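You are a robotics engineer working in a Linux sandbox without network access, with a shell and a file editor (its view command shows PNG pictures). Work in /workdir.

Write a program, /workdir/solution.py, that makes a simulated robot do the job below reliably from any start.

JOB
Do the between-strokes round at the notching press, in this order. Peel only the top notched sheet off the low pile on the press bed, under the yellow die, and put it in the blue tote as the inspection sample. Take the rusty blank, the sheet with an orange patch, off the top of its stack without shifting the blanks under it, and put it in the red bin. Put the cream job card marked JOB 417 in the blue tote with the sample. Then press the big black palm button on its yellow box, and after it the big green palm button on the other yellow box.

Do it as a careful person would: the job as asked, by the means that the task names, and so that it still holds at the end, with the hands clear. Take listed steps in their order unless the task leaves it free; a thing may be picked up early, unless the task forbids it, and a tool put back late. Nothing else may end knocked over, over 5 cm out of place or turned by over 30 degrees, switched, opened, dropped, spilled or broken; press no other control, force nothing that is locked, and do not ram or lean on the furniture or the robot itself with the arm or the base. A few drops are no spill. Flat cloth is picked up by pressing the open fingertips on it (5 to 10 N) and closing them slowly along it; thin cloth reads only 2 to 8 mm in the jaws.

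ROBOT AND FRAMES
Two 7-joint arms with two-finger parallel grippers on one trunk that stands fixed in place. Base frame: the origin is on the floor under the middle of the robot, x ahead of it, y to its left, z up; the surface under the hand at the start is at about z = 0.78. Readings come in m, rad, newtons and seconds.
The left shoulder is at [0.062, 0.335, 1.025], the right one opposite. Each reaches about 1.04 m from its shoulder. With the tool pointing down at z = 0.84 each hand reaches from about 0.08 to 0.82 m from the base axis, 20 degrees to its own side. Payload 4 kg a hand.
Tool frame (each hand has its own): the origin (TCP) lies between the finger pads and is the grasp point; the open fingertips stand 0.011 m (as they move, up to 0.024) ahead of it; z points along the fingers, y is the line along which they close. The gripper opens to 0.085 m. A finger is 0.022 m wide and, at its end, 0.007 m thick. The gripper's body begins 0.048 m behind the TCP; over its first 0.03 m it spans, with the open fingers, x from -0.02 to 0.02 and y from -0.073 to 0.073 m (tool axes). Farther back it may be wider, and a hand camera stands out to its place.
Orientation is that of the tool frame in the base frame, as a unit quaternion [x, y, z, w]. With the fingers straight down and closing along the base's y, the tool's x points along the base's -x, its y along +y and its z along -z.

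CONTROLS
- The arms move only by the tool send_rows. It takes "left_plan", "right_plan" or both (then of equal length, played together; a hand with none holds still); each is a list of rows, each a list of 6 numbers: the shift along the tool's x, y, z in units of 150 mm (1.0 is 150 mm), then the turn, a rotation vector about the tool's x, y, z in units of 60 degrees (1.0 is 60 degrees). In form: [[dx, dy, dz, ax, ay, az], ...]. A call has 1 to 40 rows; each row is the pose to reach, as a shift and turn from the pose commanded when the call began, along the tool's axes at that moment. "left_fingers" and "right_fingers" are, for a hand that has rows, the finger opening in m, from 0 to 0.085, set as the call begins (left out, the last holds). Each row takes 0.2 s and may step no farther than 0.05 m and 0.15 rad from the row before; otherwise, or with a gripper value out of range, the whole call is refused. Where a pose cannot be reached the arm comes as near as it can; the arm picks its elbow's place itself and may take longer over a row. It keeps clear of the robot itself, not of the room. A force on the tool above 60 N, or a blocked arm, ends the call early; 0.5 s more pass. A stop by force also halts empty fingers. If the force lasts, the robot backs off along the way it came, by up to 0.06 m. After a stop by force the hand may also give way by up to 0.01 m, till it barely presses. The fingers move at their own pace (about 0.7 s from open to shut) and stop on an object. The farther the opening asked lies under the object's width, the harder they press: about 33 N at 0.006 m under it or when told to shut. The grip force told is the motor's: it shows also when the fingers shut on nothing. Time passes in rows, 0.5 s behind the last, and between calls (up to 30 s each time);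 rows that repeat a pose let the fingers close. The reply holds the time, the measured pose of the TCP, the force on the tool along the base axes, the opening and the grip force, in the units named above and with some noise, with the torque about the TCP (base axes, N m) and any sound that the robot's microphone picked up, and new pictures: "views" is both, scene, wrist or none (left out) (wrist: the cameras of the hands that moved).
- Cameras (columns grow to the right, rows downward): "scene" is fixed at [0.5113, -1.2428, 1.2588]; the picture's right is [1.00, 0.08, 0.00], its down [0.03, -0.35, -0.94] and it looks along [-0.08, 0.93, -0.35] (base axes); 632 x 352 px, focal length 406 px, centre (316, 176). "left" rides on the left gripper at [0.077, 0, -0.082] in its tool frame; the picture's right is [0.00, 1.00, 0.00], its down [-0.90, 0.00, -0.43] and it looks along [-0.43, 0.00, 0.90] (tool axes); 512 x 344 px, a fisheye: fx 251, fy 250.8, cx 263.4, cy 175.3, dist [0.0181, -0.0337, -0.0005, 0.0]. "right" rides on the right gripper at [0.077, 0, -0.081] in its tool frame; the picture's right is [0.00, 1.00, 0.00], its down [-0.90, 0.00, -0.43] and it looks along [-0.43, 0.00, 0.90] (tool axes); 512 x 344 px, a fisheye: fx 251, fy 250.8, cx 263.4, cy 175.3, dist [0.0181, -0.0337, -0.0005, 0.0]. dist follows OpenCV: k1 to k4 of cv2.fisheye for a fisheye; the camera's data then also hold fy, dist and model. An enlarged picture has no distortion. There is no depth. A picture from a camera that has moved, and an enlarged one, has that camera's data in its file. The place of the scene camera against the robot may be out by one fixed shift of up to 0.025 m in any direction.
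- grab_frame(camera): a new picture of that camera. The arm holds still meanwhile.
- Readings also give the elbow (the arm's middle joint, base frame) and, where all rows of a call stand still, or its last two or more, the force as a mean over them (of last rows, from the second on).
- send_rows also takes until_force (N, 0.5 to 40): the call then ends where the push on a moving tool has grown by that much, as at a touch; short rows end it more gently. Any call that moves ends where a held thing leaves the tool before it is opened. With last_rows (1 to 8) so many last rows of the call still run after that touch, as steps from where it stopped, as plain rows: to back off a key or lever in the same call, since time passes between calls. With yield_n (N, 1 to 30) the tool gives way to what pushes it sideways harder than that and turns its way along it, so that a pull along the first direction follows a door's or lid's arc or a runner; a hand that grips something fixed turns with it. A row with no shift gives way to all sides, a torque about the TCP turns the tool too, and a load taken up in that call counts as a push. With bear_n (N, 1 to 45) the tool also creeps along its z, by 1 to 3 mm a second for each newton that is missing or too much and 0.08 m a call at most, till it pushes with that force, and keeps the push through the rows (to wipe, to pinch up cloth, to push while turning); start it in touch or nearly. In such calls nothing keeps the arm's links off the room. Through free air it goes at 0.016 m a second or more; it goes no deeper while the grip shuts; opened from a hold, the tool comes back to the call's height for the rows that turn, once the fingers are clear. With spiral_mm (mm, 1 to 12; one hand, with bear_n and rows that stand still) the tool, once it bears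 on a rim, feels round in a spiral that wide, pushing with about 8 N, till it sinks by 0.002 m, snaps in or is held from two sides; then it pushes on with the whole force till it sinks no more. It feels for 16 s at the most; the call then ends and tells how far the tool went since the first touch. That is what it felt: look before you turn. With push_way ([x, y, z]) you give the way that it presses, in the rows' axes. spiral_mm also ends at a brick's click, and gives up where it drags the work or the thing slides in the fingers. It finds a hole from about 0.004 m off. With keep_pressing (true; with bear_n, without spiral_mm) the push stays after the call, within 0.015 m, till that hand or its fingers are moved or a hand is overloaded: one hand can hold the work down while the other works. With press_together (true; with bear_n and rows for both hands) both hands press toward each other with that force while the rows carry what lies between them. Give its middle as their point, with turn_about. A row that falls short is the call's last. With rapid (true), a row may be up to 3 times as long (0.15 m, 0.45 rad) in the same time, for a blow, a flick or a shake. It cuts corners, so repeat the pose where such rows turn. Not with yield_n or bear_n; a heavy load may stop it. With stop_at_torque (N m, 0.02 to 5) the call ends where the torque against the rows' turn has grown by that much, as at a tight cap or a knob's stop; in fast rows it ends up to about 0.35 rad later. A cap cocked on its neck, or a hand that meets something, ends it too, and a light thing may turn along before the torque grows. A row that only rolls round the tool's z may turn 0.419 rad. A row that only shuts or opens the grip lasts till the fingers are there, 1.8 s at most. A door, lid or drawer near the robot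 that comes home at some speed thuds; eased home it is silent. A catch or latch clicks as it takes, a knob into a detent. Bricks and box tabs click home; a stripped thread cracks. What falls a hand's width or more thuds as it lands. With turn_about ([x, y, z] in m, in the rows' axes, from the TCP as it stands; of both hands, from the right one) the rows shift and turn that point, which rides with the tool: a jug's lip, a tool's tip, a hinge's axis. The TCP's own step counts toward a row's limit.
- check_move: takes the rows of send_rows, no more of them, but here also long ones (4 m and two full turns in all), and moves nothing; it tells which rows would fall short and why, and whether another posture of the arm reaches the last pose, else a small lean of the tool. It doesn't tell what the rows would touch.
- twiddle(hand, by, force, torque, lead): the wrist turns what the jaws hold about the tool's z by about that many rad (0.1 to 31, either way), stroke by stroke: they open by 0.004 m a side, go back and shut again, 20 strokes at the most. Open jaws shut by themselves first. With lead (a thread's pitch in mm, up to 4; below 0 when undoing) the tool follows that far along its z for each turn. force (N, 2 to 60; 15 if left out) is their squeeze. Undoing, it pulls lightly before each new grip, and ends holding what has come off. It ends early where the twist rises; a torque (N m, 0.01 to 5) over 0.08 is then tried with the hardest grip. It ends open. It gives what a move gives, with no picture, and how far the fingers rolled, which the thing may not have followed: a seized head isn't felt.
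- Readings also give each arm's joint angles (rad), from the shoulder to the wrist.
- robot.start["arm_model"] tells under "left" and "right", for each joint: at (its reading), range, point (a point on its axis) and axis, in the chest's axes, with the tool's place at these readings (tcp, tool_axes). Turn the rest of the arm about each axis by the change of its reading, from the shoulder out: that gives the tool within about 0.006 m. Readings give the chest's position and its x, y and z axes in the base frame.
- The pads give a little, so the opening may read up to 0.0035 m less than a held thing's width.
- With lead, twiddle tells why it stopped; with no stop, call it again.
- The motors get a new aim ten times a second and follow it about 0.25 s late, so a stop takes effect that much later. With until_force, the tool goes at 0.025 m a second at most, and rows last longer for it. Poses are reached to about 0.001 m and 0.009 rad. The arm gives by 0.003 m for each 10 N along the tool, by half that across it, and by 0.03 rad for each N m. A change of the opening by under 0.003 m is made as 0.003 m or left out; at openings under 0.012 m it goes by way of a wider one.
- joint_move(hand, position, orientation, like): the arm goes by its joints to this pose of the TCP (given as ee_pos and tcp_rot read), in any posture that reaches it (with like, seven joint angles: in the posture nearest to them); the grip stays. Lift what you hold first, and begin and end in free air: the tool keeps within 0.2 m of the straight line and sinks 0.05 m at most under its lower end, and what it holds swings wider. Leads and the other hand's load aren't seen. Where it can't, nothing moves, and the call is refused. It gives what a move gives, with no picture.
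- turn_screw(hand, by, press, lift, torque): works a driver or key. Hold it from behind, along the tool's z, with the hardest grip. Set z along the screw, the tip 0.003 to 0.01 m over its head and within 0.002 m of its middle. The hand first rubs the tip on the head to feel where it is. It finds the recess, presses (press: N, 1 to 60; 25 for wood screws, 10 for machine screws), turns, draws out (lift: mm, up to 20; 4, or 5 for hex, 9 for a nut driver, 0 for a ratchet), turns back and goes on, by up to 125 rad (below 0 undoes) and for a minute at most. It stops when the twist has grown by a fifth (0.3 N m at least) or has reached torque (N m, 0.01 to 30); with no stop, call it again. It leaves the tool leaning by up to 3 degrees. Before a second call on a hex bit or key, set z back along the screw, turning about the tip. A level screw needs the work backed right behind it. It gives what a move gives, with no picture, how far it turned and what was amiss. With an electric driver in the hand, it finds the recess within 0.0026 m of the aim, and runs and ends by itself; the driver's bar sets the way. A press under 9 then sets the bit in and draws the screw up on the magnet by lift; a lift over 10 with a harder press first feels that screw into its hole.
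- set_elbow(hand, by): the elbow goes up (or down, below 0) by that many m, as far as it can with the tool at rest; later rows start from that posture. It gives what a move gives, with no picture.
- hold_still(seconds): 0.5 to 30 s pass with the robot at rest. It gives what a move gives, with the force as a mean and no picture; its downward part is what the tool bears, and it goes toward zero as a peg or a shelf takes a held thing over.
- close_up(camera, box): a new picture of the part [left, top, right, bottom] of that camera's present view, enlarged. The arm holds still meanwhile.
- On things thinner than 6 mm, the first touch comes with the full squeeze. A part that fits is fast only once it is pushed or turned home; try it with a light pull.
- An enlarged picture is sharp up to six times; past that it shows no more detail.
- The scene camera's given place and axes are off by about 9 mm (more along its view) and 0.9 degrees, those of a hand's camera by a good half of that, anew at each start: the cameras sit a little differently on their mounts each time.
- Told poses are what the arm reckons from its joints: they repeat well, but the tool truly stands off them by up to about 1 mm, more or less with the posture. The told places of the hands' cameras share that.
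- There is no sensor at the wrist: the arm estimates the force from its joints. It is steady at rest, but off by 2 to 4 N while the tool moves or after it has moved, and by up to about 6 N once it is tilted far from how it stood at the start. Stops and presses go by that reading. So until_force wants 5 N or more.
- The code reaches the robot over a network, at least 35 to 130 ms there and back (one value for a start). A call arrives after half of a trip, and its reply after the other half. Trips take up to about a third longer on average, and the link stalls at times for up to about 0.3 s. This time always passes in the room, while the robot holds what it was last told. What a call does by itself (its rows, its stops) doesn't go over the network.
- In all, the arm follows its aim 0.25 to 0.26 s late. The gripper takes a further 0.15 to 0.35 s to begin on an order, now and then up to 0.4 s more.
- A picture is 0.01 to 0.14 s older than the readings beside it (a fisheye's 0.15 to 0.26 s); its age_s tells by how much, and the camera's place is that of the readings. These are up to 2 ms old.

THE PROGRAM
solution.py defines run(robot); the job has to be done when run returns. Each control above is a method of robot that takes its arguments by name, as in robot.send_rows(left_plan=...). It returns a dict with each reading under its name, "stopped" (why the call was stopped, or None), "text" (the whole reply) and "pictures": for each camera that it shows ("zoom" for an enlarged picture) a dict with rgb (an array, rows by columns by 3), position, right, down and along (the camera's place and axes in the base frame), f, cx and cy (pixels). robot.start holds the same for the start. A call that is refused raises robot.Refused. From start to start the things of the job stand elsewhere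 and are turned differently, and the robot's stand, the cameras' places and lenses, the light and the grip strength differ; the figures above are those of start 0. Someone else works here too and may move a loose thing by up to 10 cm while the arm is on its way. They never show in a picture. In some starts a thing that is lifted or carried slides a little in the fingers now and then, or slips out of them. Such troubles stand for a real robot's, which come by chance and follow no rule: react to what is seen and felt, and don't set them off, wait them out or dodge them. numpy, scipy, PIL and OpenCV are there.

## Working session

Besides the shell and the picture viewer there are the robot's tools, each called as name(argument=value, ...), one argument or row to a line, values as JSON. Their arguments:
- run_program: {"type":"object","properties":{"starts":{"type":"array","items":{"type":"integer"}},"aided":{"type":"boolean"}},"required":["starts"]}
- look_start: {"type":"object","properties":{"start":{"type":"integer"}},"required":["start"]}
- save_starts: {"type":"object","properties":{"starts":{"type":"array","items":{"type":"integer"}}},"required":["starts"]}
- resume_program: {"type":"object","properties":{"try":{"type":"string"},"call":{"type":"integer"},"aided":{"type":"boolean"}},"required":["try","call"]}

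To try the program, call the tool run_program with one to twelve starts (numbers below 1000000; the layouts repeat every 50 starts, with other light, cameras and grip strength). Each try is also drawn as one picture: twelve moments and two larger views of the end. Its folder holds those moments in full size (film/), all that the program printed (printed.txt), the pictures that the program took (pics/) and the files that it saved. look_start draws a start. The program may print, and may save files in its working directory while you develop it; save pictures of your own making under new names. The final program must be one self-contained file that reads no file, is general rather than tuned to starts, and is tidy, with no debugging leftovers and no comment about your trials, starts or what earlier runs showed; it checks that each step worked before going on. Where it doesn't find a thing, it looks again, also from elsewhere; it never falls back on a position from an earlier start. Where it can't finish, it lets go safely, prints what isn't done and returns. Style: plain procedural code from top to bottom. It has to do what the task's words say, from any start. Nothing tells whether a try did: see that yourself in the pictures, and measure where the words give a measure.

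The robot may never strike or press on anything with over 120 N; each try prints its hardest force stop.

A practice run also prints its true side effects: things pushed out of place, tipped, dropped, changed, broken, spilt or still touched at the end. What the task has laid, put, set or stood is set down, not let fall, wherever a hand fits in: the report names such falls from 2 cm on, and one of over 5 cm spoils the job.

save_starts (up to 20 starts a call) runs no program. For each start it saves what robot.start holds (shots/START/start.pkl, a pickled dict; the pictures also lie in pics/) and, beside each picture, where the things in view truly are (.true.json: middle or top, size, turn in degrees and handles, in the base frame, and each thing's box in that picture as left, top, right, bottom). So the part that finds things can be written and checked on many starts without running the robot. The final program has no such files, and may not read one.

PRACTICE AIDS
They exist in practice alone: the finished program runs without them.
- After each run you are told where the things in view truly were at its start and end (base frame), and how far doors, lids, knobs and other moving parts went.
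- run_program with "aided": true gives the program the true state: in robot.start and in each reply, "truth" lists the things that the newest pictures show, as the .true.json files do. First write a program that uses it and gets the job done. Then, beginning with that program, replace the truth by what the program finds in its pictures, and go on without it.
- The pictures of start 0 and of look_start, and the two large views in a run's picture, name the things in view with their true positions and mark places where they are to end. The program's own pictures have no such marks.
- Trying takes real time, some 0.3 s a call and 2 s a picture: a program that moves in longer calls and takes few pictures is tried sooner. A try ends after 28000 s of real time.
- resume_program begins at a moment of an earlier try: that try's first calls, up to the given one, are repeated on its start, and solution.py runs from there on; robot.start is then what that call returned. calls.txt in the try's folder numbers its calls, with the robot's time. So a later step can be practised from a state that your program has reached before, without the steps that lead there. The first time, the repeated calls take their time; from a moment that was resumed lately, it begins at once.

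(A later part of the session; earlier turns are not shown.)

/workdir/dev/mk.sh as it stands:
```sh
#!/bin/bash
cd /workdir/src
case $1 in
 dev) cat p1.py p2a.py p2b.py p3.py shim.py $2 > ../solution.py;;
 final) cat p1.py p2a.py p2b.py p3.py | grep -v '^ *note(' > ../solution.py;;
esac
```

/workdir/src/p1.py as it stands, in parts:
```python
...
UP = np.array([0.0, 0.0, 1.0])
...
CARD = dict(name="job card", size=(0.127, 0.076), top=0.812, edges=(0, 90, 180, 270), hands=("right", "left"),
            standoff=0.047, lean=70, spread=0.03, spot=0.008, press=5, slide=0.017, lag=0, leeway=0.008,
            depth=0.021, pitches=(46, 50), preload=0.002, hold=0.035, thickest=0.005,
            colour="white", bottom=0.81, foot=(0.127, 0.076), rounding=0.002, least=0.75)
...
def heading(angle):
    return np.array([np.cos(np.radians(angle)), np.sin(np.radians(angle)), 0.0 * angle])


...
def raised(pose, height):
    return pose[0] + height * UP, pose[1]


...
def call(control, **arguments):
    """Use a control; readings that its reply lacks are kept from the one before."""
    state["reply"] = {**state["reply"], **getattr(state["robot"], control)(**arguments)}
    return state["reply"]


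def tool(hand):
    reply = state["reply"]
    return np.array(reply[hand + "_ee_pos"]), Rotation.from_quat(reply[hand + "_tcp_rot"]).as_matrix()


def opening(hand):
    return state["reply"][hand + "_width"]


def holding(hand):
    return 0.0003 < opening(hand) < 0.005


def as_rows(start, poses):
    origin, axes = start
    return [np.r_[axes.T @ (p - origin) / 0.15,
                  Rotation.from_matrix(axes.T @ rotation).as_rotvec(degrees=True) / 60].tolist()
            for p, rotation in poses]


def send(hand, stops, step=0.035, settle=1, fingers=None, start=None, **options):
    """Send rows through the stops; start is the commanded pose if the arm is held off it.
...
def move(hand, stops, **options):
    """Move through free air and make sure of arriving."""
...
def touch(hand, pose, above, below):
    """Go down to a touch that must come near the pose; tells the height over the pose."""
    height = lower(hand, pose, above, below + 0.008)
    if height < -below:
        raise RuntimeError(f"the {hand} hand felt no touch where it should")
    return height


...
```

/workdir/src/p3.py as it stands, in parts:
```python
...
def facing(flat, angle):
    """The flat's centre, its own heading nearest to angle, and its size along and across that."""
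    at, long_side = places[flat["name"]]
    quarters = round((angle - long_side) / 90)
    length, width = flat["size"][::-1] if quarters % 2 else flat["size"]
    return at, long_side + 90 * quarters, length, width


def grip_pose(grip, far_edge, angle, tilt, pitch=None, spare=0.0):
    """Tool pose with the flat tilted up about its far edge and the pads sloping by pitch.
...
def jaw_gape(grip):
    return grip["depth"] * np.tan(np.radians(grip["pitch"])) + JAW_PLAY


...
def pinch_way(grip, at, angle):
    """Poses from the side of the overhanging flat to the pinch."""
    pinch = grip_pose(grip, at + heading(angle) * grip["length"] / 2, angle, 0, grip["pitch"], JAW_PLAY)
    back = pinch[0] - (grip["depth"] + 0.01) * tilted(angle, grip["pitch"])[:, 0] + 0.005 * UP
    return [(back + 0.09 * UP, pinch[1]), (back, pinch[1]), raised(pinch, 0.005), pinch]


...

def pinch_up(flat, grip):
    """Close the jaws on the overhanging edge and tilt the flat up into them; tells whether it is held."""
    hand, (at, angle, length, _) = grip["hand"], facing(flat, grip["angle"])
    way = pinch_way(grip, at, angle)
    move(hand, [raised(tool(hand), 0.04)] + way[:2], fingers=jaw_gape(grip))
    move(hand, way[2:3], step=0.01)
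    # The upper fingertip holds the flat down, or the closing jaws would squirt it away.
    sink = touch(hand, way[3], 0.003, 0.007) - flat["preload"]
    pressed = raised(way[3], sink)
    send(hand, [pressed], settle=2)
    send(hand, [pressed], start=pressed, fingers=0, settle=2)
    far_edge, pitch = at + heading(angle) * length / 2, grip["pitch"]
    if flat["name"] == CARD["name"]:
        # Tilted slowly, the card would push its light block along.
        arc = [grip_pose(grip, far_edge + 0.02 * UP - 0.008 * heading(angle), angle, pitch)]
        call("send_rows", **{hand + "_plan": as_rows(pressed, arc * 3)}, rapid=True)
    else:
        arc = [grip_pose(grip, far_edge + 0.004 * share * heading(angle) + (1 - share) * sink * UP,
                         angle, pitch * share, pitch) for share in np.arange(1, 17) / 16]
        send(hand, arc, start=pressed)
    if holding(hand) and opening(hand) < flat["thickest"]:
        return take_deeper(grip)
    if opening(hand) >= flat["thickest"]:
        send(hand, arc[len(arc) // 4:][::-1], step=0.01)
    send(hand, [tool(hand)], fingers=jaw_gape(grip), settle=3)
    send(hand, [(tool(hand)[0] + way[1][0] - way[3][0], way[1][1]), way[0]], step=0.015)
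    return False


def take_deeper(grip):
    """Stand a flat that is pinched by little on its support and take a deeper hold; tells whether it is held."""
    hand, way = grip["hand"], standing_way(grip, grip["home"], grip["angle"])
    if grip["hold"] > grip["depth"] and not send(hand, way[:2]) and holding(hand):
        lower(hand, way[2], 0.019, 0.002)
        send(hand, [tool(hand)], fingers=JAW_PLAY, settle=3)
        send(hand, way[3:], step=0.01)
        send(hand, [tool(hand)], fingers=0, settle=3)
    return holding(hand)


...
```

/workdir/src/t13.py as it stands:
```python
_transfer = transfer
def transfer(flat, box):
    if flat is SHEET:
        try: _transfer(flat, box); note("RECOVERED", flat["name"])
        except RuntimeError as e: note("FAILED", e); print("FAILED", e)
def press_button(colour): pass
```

```bash
cd /workdir; for s in 241 341 391; do echo == $s; grep -a "^GRIP\|pinch_up<transfer\|HELD" runs/076_start$s/log.txt | grep -v "move<" | sed 's/np.float64//g' | cut -c1-150 | head -9; done; grep -n "firmer\|carried off" src/p*.py
```

```text
== 241
GRIP None inf
GRIP ['right', 13, 46, 1, 60, -0.0185] 12.854047161050646
 94 204.5 r send_rows  send<pinch_up<transfer [ 0.7381 -0.15    0.7829] F [-2.5 -1.7  9.9] w 0.0439 3.1  
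 95 207.1 r send_rows  send<pinch_up<transfer [ 0.7676 -0.1441  0.865 ] F [-0.7 -1.1  0. ] w 0.0007 17.0  
      HELD notched sheet [-0.029  0.001  0.051]
      HELD notched sheet [-0.029 -0.001  0.05 ]
      HELD notched sheet [-0.028  0.001  0.051]
      HELD notched sheet [-0.028  0.001  0.051]
      HELD notched sheet [-0.028  0.     0.051]
== 341
GRIP None inf
GRIP ['right', 13, 46, 1, 60, -0.0185] 12.750524093206083
 89 195.5 r send_rows  send<pinch_up<transfer [ 0.7394 -0.1499  0.7842] F [-1.9 -2.5 11.1] w 0.0428 3.2  
 90 197.7 r send_rows  send<pinch_up<transfer [ 0.757  -0.1449  0.8567] F [ 0.8 -0.2  5.8] w 0.0037 36.6  the held thing left the tool
      HELD notched sheet [-0.036  0.007  0.054]
== 391
GRIP ['right', 10, 49, 1, 60, -0.0185] 17.103677658775446
 67 158.2 r send_rows  send<pinch_up<transfer [ 0.7439 -0.1482  0.7844] F [-1.2  1.1  9.1] w 0.0473 3.6  
 68 160.3 r send_rows  send<pinch_up<transfer [ 0.7536 -0.1458  0.8432] F [1.2 2.4 5.9] w 0.0075 38.7  the held thing left the tool
src/p2b.py:226:        # If the sheet was carried off, an edge no farther out than those of the pile belongs to another.
src/p2b.py:228:        return find_flat(view, flat, angle, NEAR) and (not grip.get("carried off")
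src/p3.py:390:    hand, grip["carried off"] = grip["hand"], True
src/p3.py:401:                grip["carried off"] = np.linalg.norm(tool(hand)[0] - grip["home"]) > 0.18
```

```bash
cd /workdir; python - <<'E'
p='src/p3.py'; s=open(p).read()
a=s.index('def pinch_up(flat, grip):'); b=s.index('def take_deeper(grip):')
new='''def flick_up(grip, pressed, far_edge, angle):
    """Shut the jaws and tilt the card up at once, as it would else push its light block along; returns the way."""
    hand = grip["hand"]
    arc = [grip_pose(grip, far_edge + 0.02 * UP - 0.008 * heading(angle), angle, grip["pitch"])]
    send(hand, [pressed], start=pressed, fingers=0, settle=2)
    call("send_rows", **{hand + "_plan": as_rows(pressed, arc * 3)}, rapid=True)
    return arc


def tilt_up(grip, pressed, far_edge, angle, sink):
    """Shut the jaws and tilt the steel up about its far edge; returns the way.

    Steep pads would wedge it away, so with them it is tilted briskly and while the jaws shut.
    """
    hand, pitch, steep = grip["hand"], grip["pitch"], grip["pitch"] > 40
    arc = [grip_pose(grip, far_edge + 0.004 * share * heading(angle) + (1 - share) * sink * UP,
                     angle, pitch * share, pitch)
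           for share in (np.r_[0.02, 0.04, np.arange(1, 8) / 7] if steep else np.arange(1, 17) / 16)]
    if not steep:
        send(hand, [pressed], start=pressed, fingers=0, settle=2)
    stopped = send(hand, arc, start=pressed, fingers=0 if steep else None)
    if "left the tool" in (stopped or "") and opening(hand) > 0.0003:  # quickly closing jaws read as a loss
        send(hand, arc[-1:], step=0.01, settle=2)
    return arc


def pinch_up(flat, grip):
    """Close the jaws on the overhanging edge and tilt the flat up into them; tells whether it is held."""
    hand, (at, angle, length, _) = grip["hand"], facing(flat, grip["angle"])
    way, far_edge = pinch_way(grip, at, angle), at + heading(angle) * length / 2
    move(hand, [raised(tool(hand), 0.04)] + way[:2], fingers=jaw_gape(grip))
    move(hand, way[2:3], step=0.01)
    # The upper fingertip holds the flat down, or the closing jaws would squirt it away.
    sink = touch(hand, way[3], 0.003, 0.007) - flat["preload"]
    pressed = raised(way[3], sink)
    send(hand, [pressed], settle=2)
    if flat["name"] == CARD["name"]:
        arc = flick_up(grip, pressed, far_edge, angle)
    else:
        arc = tilt_up(grip, pressed, far_edge, angle, sink)
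    if holding(hand) and opening(hand) < flat["thickest"]:
        return take_deeper(grip)
    if opening(hand) >= flat["thickest"]:
        send(hand, arc[len(arc) // 3:][::-1], step=0.01)
    send(hand, [tool(hand)], fingers=jaw_gape(grip), settle=3)
    send(hand, [(tool(hand)[0] + way[1][0] - way[3][0], way[1][1]), way[0]], step=0.015)
    return False


'''.replace('len(arc) // 3','len(arc) // 4')
open(p,'w').write(s[:a]+new+s[b:])
E
dev/mk.sh dev t13.py
```

```text
(no output)
```

run_program(
  starts=[241,341,391,191],
  aided=true,
)

```text
start 241: the program ran to its end; ended at 485 s after 227 calls; force stops 0; side effects: none; picture: runs/077_start241/film.png
truly, at the start (base frame, m): notched sheet middle [0.819, -0.103, 0.787], turned -77.0 degrees; dispatch tote middle [0.461, -0.138, 0.84], turned 180.0 degrees; rusty blank middle [0.702, 0.334, 0.88], turned -90.0 degrees; reject bin middle [0.353, 0.472, 0.842], turned 90.0 degrees; job card middle [0.3, 0.054, 0.811], turned -90.0 degrees; black palm button middle [0.535, 0.08, 0.849], slid to -0.0 (shut 0.0, open 0.006); green palm button middle [0.535, -0.3, 0.849], slid to -0.0 (shut 0.0, open 0.006); counter reset button middle [0.515, 0.255, 0.852], slid to -0.0 (shut 0.0, open 0.005); mode selector middle [0.53, 0.35, 0.854], turned to 0.0 degrees (shut 0.0, open 60.0); stop button middle [0.52, 0.415, 0.852], slid to -0.0 (shut 0.0, open 0.005); start button middle [0.52, 0.465, 0.852], slid to -0.0 (shut 0.0, open 0.005); sanding block middle [0.3, 0.054, 0.795], turned -90.0 degrees; steel blank middle [0.702, 0.334, 0.879], turned -91.0 degrees; steel blank middle [0.702, 0.334, 0.879], turned -91.0 degrees; steel blank middle [0.702, 0.334, 0.878], turned -91.0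 degrees; steel blank middle [0.701, 0.335, 0.875], turned -92.0 degrees
truly, at the end (base frame, m): notched sheet middle [0.493, -0.157, 0.784], turned 180.0 degrees; dispatch tote middle [0.461, -0.138, 0.84], turned 180.0 degrees; rusty blank middle [0.702, 0.334, 0.88], turned -90.0 degrees; reject bin middle [0.353, 0.472, 0.842], turned 90.0 degrees; job card middle [0.3, 0.054, 0.811], turned -90.0 degrees; black palm button middle [0.535, 0.08, 0.849], slid to -0.0 (shut 0.0, open 0.006); green palm button middle [0.535, -0.3, 0.849], slid to -0.0 (shut 0.0, open 0.006); sanding block middle [0.3, 0.054, 0.795], turned -90.0 degrees; big spanner middle [0.255, 0.774, 0.785], turned -88.0 degrees; marker pen middle [0.35, 0.75, 0.789], turned -82.0 degrees; emergency stop knob middle [0.535, 0.53, 0.869], slid to 0.0 (shut 0.0, open 0.008)
truly, parts that move: black palm button slides from 0 (shut) to 6 (open) mm: -0 at the start, -0 to -0 on the way, -0 at the end; green palm button slides from 0 (shut) to 6 (open) mm: -0 at the start, -0 to -0 on the way, -0 at the end; counter reset button slides from 0 (shut) to 5 (open) mm: -0 at the start, -0 to -0 on the way, -0 at the end; mode selector turns from 0 (shut) to 60 (open) degrees: 0 at the start, 0 to 0 on the way, 0 at the end; stop button slides from 0 (shut) to 5 (open) mm: -0 at the start, -0 to -0 on the way, -0 at the end; start button slides from 0 (shut) to 5 (open) mm: -0 at the start, -0 to -0 on the way, -0 at the end; emergency stop knob slides from 0 (shut) to 8 (open) mm: 0 at the start, 0 to 0 on the way, 0 at the end; mains isolator turns from 0 (shut) to 90 (open) degrees: 90 at the start, 90 to 90 on the way, 90 at the end
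The round is done.

start 341: the program ran to its end; ended at 452 s after 181 calls; force stops 0; side effects: notched sheet was let fall 3 cm into its place; picture: runs/077_start341/film.png
truly, at the start (base frame, m): notched sheet middle [0.819, -0.103, 0.787], turned -77.0 degrees; dispatch tote middle [0.461, -0.138, 0.84], turned 180.0 degrees; rusty blank middle [0.702, 0.334, 0.88], turned -90.0 degrees; reject bin middle [0.353, 0.472, 0.842], turned 90.0 degrees; job card middle [0.3, 0.054, 0.811], turned -90.0 degrees; black palm button middle [0.535, 0.08, 0.849], slid to -0.0 (shut 0.0, open 0.006); green palm button middle [0.535, -0.3, 0.849], slid to -0.0 (shut 0.0, open 0.006); sanding block middle [0.3, 0.054, 0.795], turned -90.0 degrees; counter reset button middle [0.515, 0.255, 0.852], slid to -0.0 (shut 0.0, open 0.005); mode selector middle [0.53, 0.35, 0.854], turned to 0.0 degrees (shut 0.0, open 60.0)
truly, at the end (base frame, m): notched sheet middle [0.551, -0.138, 0.842], turned -121.0 degrees; dispatch tote middle [0.478, -0.141, 0.84], turned -178.0 degrees; rusty blank middle [0.702, 0.334, 0.88], turned -90.0 degrees; reject bin middle [0.353, 0.472, 0.842], turned 90.0 degrees; job card middle [0.3, 0.054, 0.811], turned -90.0 degrees; black palm button middle [0.535, 0.08, 0.849], slid to -0.0 (shut 0.0, open 0.006); green palm button middle [0.535, -0.3, 0.849], slid to -0.0 (shut 0.0, open 0.006); big spanner middle [0.255, 0.774, 0.785], turned -88.0 degrees; marker pen middle [0.35, 0.75, 0.789], turned -82.0 degrees; emergency stop knob middle [0.535, 0.53, 0.869], slid to 0.0 (shut 0.0, open 0.008)
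truly, parts that move: black palm button slides from 0 (shut) to 6 (open) mm: -0 at the start, -0 to -0 on the way, -0 at the end; green palm button slides from 0 (shut) to 6 (open) mm: -0 at the start, -0 to -0 on the way, -0 at the end; counter reset button slides from 0 (shut) to 5 (open) mm: -0 at the start, -0 to -0 on the way, -0 at the end; mode selector turns from 0 (shut) to 60 (open) degrees: 0 at the start, 0 to 0 on the way, 0 at the end; stop button slides from 0 (shut) to 5 (open) mm: -0 at the start, -0 to -0 on the way, -0 at the end; start button slides from 0 (shut) to 5 (open) mm: -0 at the start, -0 to -0 on the way, -0 at the end; emergency stop knob slides from 0 (shut) to 8 (open) mm: 0 at the start, 0 to 0 on the way, 0 at the end; mains isolator turns from 0 (shut) to 90 (open) degrees: 90 at the start, 90 to 90 on the way, 90 at the end
FAILED the notched sheet was not found
The round is done.

start 391: the program ran to its end; ended at 224 s after 101 calls; force stops 0; side effects: none; picture: runs/077_start391/film.png
truly, at the start (base frame, m): notched sheet middle [0.819, -0.103, 0.787], turned -77.0 degrees; dispatch tote middle [0.461, -0.138, 0.84], turned 180.0 degrees; rusty blank middle [0.702, 0.334, 0.88], turned -90.0 degrees; reject bin middle [0.353, 0.472, 0.842], turned 90.0 degrees; job card middle [0.3, 0.054, 0.811], turned -90.0 degrees; black palm button middle [0.535, 0.08, 0.849], slid to -0.0 (shut 0.0, open 0.006); green palm button middle [0.535, -0.3, 0.849], slid to -0.0 (shut 0.0, open 0.006); mains isolator middle [0.43, -0.78, 0.863], turned to 90.0 degrees (shut 0.0, open 90.0); counter reset button middle [0.515, 0.255, 0.852], slid to -0.0 (shut 0.0, open 0.005); sanding block middle [0.3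, 0.054, 0.795], turned -90.0 degrees; mode selector middle [0.53, 0.35, 0.854], turned to 0.0 degrees (shut 0.0, open 60.0)
truly, at the end (base frame, m): notched sheet middle [0.489, -0.158, 0.784], turned -180.0 degrees; dispatch tote middle [0.461, -0.138, 0.84], turned 180.0 degrees; rusty blank middle [0.702, 0.334, 0.88], turned -90.0 degrees; reject bin middle [0.353, 0.472, 0.842], turned 90.0 degrees; job card middle [0.3, 0.054, 0.811], turned -90.0 degrees; black palm button middle [0.535, 0.08, 0.849], slid to -0.0 (shut 0.0, open 0.006); green palm button middle [0.535, -0.3, 0.849], slid to -0.0 (shut 0.0, open 0.006); sanding block middle [0.3, 0.054, 0.795], turned -90.0 degrees; big spanner middle [0.255, 0.774, 0.785], turned -88.0 degrees; marker pen middle [0.35, 0.75, 0.789], turned -82.0 degrees; emergency stop knob middle [0.535, 0.53, 0.869], slid to 0.0 (shut 0.0, open 0.008)
truly, parts that move: black palm button slides from 0 (shut) to 6 (open) mm: -0 at the start, -0 to -0 on the way, -0 at the end; green palm button slides from 0 (shut) to 6 (open) mm: -0 at the start, -0 to -0 on the way, -0 at the end; mains isolator turns from 0 (shut) to 90 (open) degrees: 90 at the start, 90 to 90 on the way, 90 at the end; counter reset button slides from 0 (shut) to 5 (open) mm: -0 at the start, -0 to -0 on the way, -0 at the end; mode selector turns from 0 (shut) to 60 (open) degrees: 0 at the start, 0 to 0 on the way, 0 at the end; stop button slides from 0 (shut) to 5 (open) mm: -0 at the start, -0 to -0 on the way, -0 at the end; start button slides from 0 (shut) to 5 (open) mm: -0 at the start, -0 to -0 on the way, -0 at the end; emergency stop knob slides from 0 (shut) to 8 (open) mm: 0 at the start, 0 to 0 on the way, 0 at the end
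The round is done.

start 191: the program ran to its end; ended at 565 s after 240 calls; force stops 0; side effects: none; picture: runs/077_start191/film.png
truly, at the start (base frame, m): notched sheet middle [0.819, -0.103, 0.787], turned -77.0 degrees; dispatch tote middle [0.461, -0.138, 0.84], turned 180.0 degrees; rusty blank middle [0.702, 0.334, 0.88], turned -90.0 degrees; reject bin middle [0.353, 0.472, 0.842], turned 90.0 degrees; job card middle [0.3, 0.054, 0.811], turned -90.0 degrees; black palm button middle [0.535, 0.08, 0.849], slid to -0.0 (shut 0.0, open 0.006); green palm button middle [0.535, -0.3, 0.849], slid to -0.0 (shut 0.0, open 0.006); counter reset button middle [0.515, 0.255, 0.852], slid to -0.0 (shut 0.0, open 0.005); mode selector middle [0.53, 0.35, 0.854], turned to 0.0 degrees (shut 0.0, open 60.0); stop button middle [0.52, 0.415, 0.852], slid to -0.0 (shut 0.0, open 0.005); start button middle [0.52, 0.465, 0.852], slid to -0.0 (shut 0.0, open 0.005); mains isolator middle [0.43, -0.78, 0.863], turned to 90.0 degrees (shut 0.0, open 90.0); sanding block middle [0.3, 0.054, 0.795], turned -90.0 degrees; emergency stop knob middle [0.535, 0.53, 0.869], slid to 0.0 (shut 0.0, open 0.008); steel blank middle [0.702, 0.334, 0.879], turned -91.0 degrees; steel blank middle [0.702, 0.334, 0.879], turned -91.0 degrees
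truly, at the end (base frame, m): notched sheet middle [0.542, -0.138, 0.841], turned -125.0 degrees; dispatch tote middle [0.477, -0.141, 0.84], turned -179.0 degrees; rusty blank middle [0.702, 0.334, 0.88], turned -90.0 degrees; reject bin middle [0.353, 0.472, 0.842], turned 90.0 degrees; job card middle [0.3, 0.054, 0.811], turned -90.0 degrees; black palm button middle [0.535, 0.08, 0.849], slid to -0.0 (shut 0.0, open 0.006); green palm button middle [0.535, -0.3, 0.849], slid to -0.0 (shut 0.0, open 0.006); big spanner middle [0.255, 0.774, 0.785], turned -88.0 degrees; marker pen middle [0.35, 0.75, 0.789], turned -82.0 degrees; emergency stop knob middle [0.535, 0.53, 0.869], slid to 0.0 (shut 0.0, open 0.008)
truly, parts that move: black palm button slides from 0 (shut) to 6 (open) mm: -0 at the start, -0 to -0 on the way, -0 at the end; green palm button slides from 0 (shut) to 6 (open) mm: -0 at the start, -0 to -0 on the way, -0 at the end; counter reset button slides from 0 (shut) to 5 (open) mm: -0 at the start, -0 to -0 on the way, -0 at the end; mode selector turns from 0 (shut) to 60 (open) degrees: 0 at the start, 0 to 0 on the way, 0 at the end; stop button slides from 0 (shut) to 5 (open) mm: -0 at the start, -0 to -0 on the way, -0 at the end; start button slides from 0 (shut) to 5 (open) mm: -0 at the start, -0 to -0 on the way, -0 at the end; mains isolator turns from 0 (shut) to 90 (open) degrees: 90 at the start, 90 to 90 on the way, 90 at the end; emergency stop knob slides from 0 (shut) to 8 (open) mm: 0 at the start, 0 to 0 on the way, 0 at the end
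FAILED the notched sheet was not found
The round is done.
```

```bash
cd /workdir; for s in 241 341 391 191; do echo == $s; grep -a "^GRIP\|<pinch_up\|HELD\|TROUBLE\|^PUT\|set_down\|IN BOX" runs/077_start$s/log.txt | grep -v "move<pinch_up" | sed 's/np.float64//g; s/send_rows  //' | uniq | awk '/HELD/{if(h)next;h=1;print;next}{h=0;print}' | cut -c1-140 | head -32; done
```

```text
== 241
GRIP None inf
GRIP ['right', 13, 46, 1, 60, -0.0185] 12.872799629648467
 90 200.3 r send<pinch_up<transfer [ 0.7378 -0.1494  0.7828] F [-1.4 -1.4 11.6] w 0.0439 3.8  
 91 202.0 r send<tilt_up<pinch_up [ 0.7459 -0.1486  0.8278] F [-0.9 -0.2 -0.2] w 0.0 19.5  the held thing left the tool
 92 204.1 r send<pinch_up<transfer [ 0.746  -0.1486  0.8279] F [-1.1 -0.2  0.1] w 0.0425 0.0  
 93 206.5 r send<pinch_up<transfer [ 0.708  -0.1569  0.914 ] F [-0.4 -1.5  1.4] w 0.0425 0.1  
126 273.7 r send<pinch_up<transfer [ 0.7412 -0.1507  0.7831] F [-1.8 -2.1 10.3] w 0.0439 3.6  
127 276.3 r send<tilt_up<pinch_up [ 0.7704 -0.1438  0.8669] F [-1.  -0.2  4.1] w 0.0016 17.4  
      HELD notched sheet [-0.037  0.004  0.054]
128 279.8 r send<pinch_up<transfer [ 0.7401 -0.1505  0.7955] F [ 1.  -2.7  2. ] w 0.0 13.8  the held thing left the tool
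129 281.8 r send<pinch_up<transfer [ 0.7401 -0.1505  0.7955] F [ 1.4 -2.6  1.4] w 0.0419 0.0  
130 284.7 r send<pinch_up<transfer [ 0.7117 -0.1582  0.9137] F [ 0.3 -0.9  0.2] w 0.0419 0.1  
163 351.9 r send<pinch_up<transfer [ 0.7398 -0.1506  0.7833] F [ 1.1 -2.9 11.4] w 0.0439 3.4  
164 354.6 r send<tilt_up<pinch_up [ 0.7689 -0.1435  0.8656] F [-1.7 -1.5  2.1] w 0.0013 17.4  
      HELD notched sheet [-0.031  0.001  0.052]
165 358.5 r send<pinch_up<transfer [ 0.7376 -0.1511  0.7923] F [-1.3 -2.1  2.9] w 0.0 19.3  the held thing left the tool
166 360.5 r send<pinch_up<transfer [ 0.7379 -0.1511  0.7921] F [-0.1 -0.8  0.5] w 0.0416 0.0  
167 363.4 r send<pinch_up<transfer [ 0.7104 -0.1579  0.9139] F [-0.1 -1.6 -0.1] w 0.0416 0.0  
201 432.2 r send<pinch_up<transfer [ 0.7416 -0.1503  0.7831] F [-0.9 -1.9 11.6] w 0.0436 3.6  
202 434.8 r send<tilt_up<pinch_up [ 0.7703 -0.1426  0.8651] F [-1.3 -1.6  0.6] w 0.0007 16.4  
      HELD notched sheet [-0.03   0.001  0.051]
PUT 1 66 True [3.97]
      HELD notched sheet [-0.031  0.001  0.051]
215 467.7 r send<move<set_down [ 0.4642 -0.1714  0.9182] F [3.3 0.4 0.5] w 0.0007 17.0  
      HELD notched sheet [-0.031  0.001  0.051]
216 472.3 r send<lower<set_down [ 0.4643 -0.1705  0.8851] F [ 1.5 -0.6  0.4] w 0.0007 17.2  the force on the tool change
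      HELD notched sheet [-0.03   0.001  0.051]
217 474.1 r send<set_down<carry [ 0.4643 -0.1706  0.8851] F [ 1.   0.  -0.3] w 0.016 0.2  
218 477.2 r send<move<set_down [ 0.4641 -0.1521  1.0292] F [ 1.6 -1.1 -0.3] w 0.016 0.0  
219 479.0 r send<move<set_down [ 0.464  -0.161   1.1703] F [ 0.6  1.2 -0.7] w 0.016 0.0  
IN BOX 0.11261261261261263
IN BOX 0.7893693693693694
== 341
GRIP None inf
GRIP ['right', 13, 46, 1, 60, -0.0185] 12.715983930093579
 91 199.1 r send<pinch_up<transfer [ 0.7416 -0.1496  0.7844] F [-1.9  0.1  9.8] w 0.0428 3.0  
 92 201.7 r send<tilt_up<pinch_up [ 0.7714 -0.1424  0.8655] F [-1.8  0.   3.5] w 0.0009 33.6  
      HELD notched sheet [-0.028  0.001  0.051]
PUT 1 66 True [3.89]
      HELD notched sheet [-0.025  0.002  0.056]
105 232.8 r send<move<set_down [ 0.4658 -0.1689  0.9187] F [-2.5  1.   0.1] w 0.0009 33.1  
      HELD notched sheet [0.008 0.001 0.067]
106 235.2 r send<lower<set_down [ 0.4657 -0.1698  0.9052] F [ 0.6 -1.3  1.8] w 0.0009 33.8  the force on the tool change
      HELD notched sheet [0.012 0.001 0.066]
107 237.0 r send<set_down<carry [ 0.4664 -0.1698  0.9049] F [ 0.  -0.4  1.9] w 0.0164 0.5  
108 240.0 r send<move<set_down [ 0.4656 -0.1515  1.0493] F [-0.3  0.   1.9] w 0.0161 0.1  
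109 241.7 r send<move<set_down [ 0.4661 -0.1601  1.1703] F [-1.7 -0.6  0.9] w 0.0161 0.2  
IN BOX 0.0
== 391
GRIP None inf
GRIP ['right', 13, 46, 1, 60, -0.0185] 12.973425054069038
 76 172.4 r send<pinch_up<transfer [ 0.7403 -0.1493  0.7844] F [0.7 2.5 8.9] w 0.0435 4.0  
 77 175.1 r send<tilt_up<pinch_up [ 0.7698 -0.1428  0.8655] F [0.  1.8 1.7] w 0.0009 31.7  
      HELD notched sheet [-0.026 -0.     0.05 ]
PUT 1 66 True [3.99]
      HELD notched sheet [-0.026  0.     0.05 ]
 89 205.6 r send<move<set_down [ 0.4669 -0.1685  0.9181] F [ 1.8  0.8 -3.7] w 0.0009 31.2  
      HELD notched sheet [-0.026  0.     0.05 ]
 90 210.4 r send<lower<set_down [ 0.467  -0.1695  0.8829] F [ 1.   0.  -4.5] w 0.0009 31.2  the force on the tool change
      HELD notched sheet [-0.027 -0.     0.048]
 91 212.2 r send<set_down<carry [ 0.467  -0.1694  0.8829] F [ 1.1  0.6 -3.3] w 0.0159 0.5  
 92 215.2 r send<move<set_down [ 0.4655 -0.1492  1.0266] F [ 0.5  0.6 -2.2] w 0.0159 0.0  
 93 217.1 r send<move<set_down [ 0.4656 -0.1603  1.1716] F [ 2.4 -0.7 -1.4] w 0.0159 0.0  
 94 218.1 r send<move<set_down [ 0.4665 -0.1594  1.169 ] F [ 1.4  0.1 -1.6] w 0.0159 0.1  
IN BOX 0.08486486486486487
IN BOX 0.7873873873873874
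== 191
GRIP None inf
GRIP ['right', 13, 46, 1, 60, -0.0185] 13.156944062819512
 81 176.4 r send<pinch_up<transfer [ 0.743  -0.1492  0.7849] F [ 0.6  1.9 10. ] w 0.043 3.3  
 82 178.0 r send<tilt_up<pinch_up [ 0.7498 -0.1486  0.8285] F [ 0.5  2.1 -0.7] w 0.0 33.1  the held thing left the tool
 83 180.0 r send<pinch_up<transfer [ 0.7496 -0.1483  0.8283] F [ 0.9  2.2 -0.9] w 0.0423 0.1  
 84 182.4 r send<pinch_up<transfer [ 0.7134 -0.157   0.9141] F [-0.1  1.2 -0.6] w 0.0423 0.0  
111 236.8 r send<pinch_up<transfer [ 0.7447 -0.1522  0.7846] F [ 0.5  0.2 11.6] w 0.0437 4.7  
112 239.2 r send<tilt_up<pinch_up [ 0.7613 -0.1469  0.851 ] F [0.4 1.4 1.9] w 0.0038 38.4  the held thing left the tool
      HELD notched sheet [-0.043  0.014  0.058]
113 240.6 r send<tilt_up<pinch_up [ 0.7744 -0.143   0.8661] F [-1.   1.1  2.4] w 0.0028 36.0  
      HELD notched sheet [-0.045  0.008  0.057]
114 243.4 r send<pinch_up<transfer [ 0.7443 -0.1543  0.7994] F [0.9 2.3 2.9] w 0.0 29.7  the held thing left the tool
115 245.4 r send<pinch_up<transfer [ 0.7442 -0.1545  0.7995] F [ 0.   2.6 -0.1] w 0.042 0.1  
116 248.2 r send<pinch_up<transfer [ 0.7159 -0.1603  0.9138] F [ 0.   2.3 -0.2] w 0.042 0.0  
150 314.8 r send<pinch_up<transfer [ 0.7422 -0.152   0.7848] F [-0.1  2.7  9.1] w 0.043 3.9  
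151 317.3 r send<tilt_up<pinch_up [ 0.7718 -0.1451  0.8663] F [-0.2  1.7  1. ] w 0.0007 33.9  
      HELD notched sheet [-0.027  0.     0.051]
PUT 1 66 True [4.09]
      HELD notched sheet [-0.028 -0.001  0.061]
164 348.7 r send<move<set_down [ 0.4649 -0.1686  0.9183] F [-2.   0.9  1.7] w 0.0007 34.6  
      HELD notched sheet [0.005 0.    0.067]
165 350.8 r send<lower<set_down [ 0.4642 -0.1688  0.9082] F [-1.8  1.4  1.9] w 0.0007 34.7  the force on the tool change
      HELD notched sheet [0.008 0.    0.066]
166 352.6 r send<set_down<carry [ 0.465  -0.1685  0.9083] F [-1.   0.2  1.3] w 0.0161 0.1  
167 355.6 r send<move<set_down [ 0.4648 -0.1503  1.0519] F [-0.7 -0.5 -0.8] w 0.0161 0.1  
168 357.1 r send<move<set_down [ 0.4643 -0.1602  1.1702] F [-0.5  0.3 -1.2] w 0.0161 0.0  
IN BOX 0.0
```

```bash
cd /workdir; python - <<'E'
p='src/p3.py'; s=open(p).read()
old=open('backup/src_068/p3.py').read()
a=s.index('def flick_up('); b=s.index('def take_deeper(grip):')
c=old.index('def pinch_up(flat, grip):'); d=old.index('def take_deeper(grip):')
open(p,'w').write(s[:a]+old[c:d]+s[b:])
E
dev/mk.sh final; diff backup/final_068.py solution.py; dev/mk.sh dev
```

```text
32,34c32,34
<              lag=0.003, leeway=0.008, depth=0.033, pitches=(37, 40, 43, 46), preload=0.009, hold=0.033,
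<              thickest=0.0012)
< SHEET = dict(STEEL, name="notched sheet", top=0.787, slide=0.045, hands=("right", "left"), least=0.3)
---
>              lag=0.003, leeway=0.008, depth=0.033, pitches=(37, 40, 43, 46, 49), preload=0.009,
>              hold=0.033, thickest=0.0012)
> SHEET = dict(STEEL, name="notched sheet", top=0.787, spot=-0.005, slide=0.045, hands=("right", "left"), least=0.3)
754c754
<         # An edge no farther out than those of the pile belongs to another sheet.
---
>         # If the sheet was carried off, an edge no farther out than those of the pile belongs to another.
756c756,757
<         return find_flat(view, flat, angle, NEAR) and np.linalg.norm(places[name][0] - home) > 0.02
---
>         return find_flat(view, flat, angle, NEAR) and (not grip.get("carried off")
>                                                        or np.linalg.norm(places[name][0] - home) > 0.02)
941c942
< def unmoved(name, before, distance):
---
> def lies_near(name, place, distance, turn=8):
943c944
<     return np.linalg.norm(at - before[0]) < distance and abs(angle - before[1]) < 8
---
>     return np.linalg.norm(at - place[0]) < distance and abs(angle - place[1]) < turn
972c973
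<         if not unmoved(name, planned, 0.03) or gap < 0.001:
---
>         if not lies_near(name, planned, 0.03) or gap < 0.001:
982,984c983,985
< def slide_to(hand, flat, goal, angle):
<     """Press the fingertips on the flat and draw it to the goal, turning it to the heading."""
<     at, now, _, _ = facing(flat, angle)
---
> def slide_to(hand, flat, now, goal, angle):
>     """Press the fingertips on the flat and draw it to the goal, turning it from one heading to the other."""
>     at = places[flat["name"]][0]
1005c1006
<         slide_to(hand, flat, goal, angle)
---
>         slide_to(hand, flat, now, goal, angle)
1085a1087,1091
> def can_turn(start, end):
>     """Whether a drag is long enough for its turn: a flat follows the fingers round only while it slides."""
>     return abs(end[1] - start[1]) < 4 + 450 * np.linalg.norm(end[0] - start[0])
> 
> 
1104a1111
>     stops = [stop for stop in stops if can_turn(start, stop) and can_turn(stop, goal)]
1120c1127
<     for y, end, pitch in itertools.product((-0.17, -0.19, -0.15), ends, flat["pitches"][:-3:-1]):
---
>     for end, pitch, y in itertools.product(ends, flat["pitches"][-2:], (-0.17, -0.19, -0.15)):
1142,1143c1149,1150
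<     for _ in range(6):
<         if unmoved(name, goal, 0.02):
---
>     for _ in range(14):
>         if lies_near(name, goal, 0.02, 4):
1149c1156
<         slide_to(hand, flat, stop[0], stop[1] + side)
---
>         slide_to(hand, flat, places[name][1] + side, stop[0], stop[1] + side)
1206c1213
<         if unmoved(name, planned, 0.02):
---
>         if lies_near(name, planned, 0.02):
1223c1230
<     hand = grip["hand"]
---
>     hand, grip["carried off"] = grip["hand"], True
1232a1240
>                 grip["carried off"] = np.linalg.norm(tool(hand)[0] - grip["home"]) > 0.18
```

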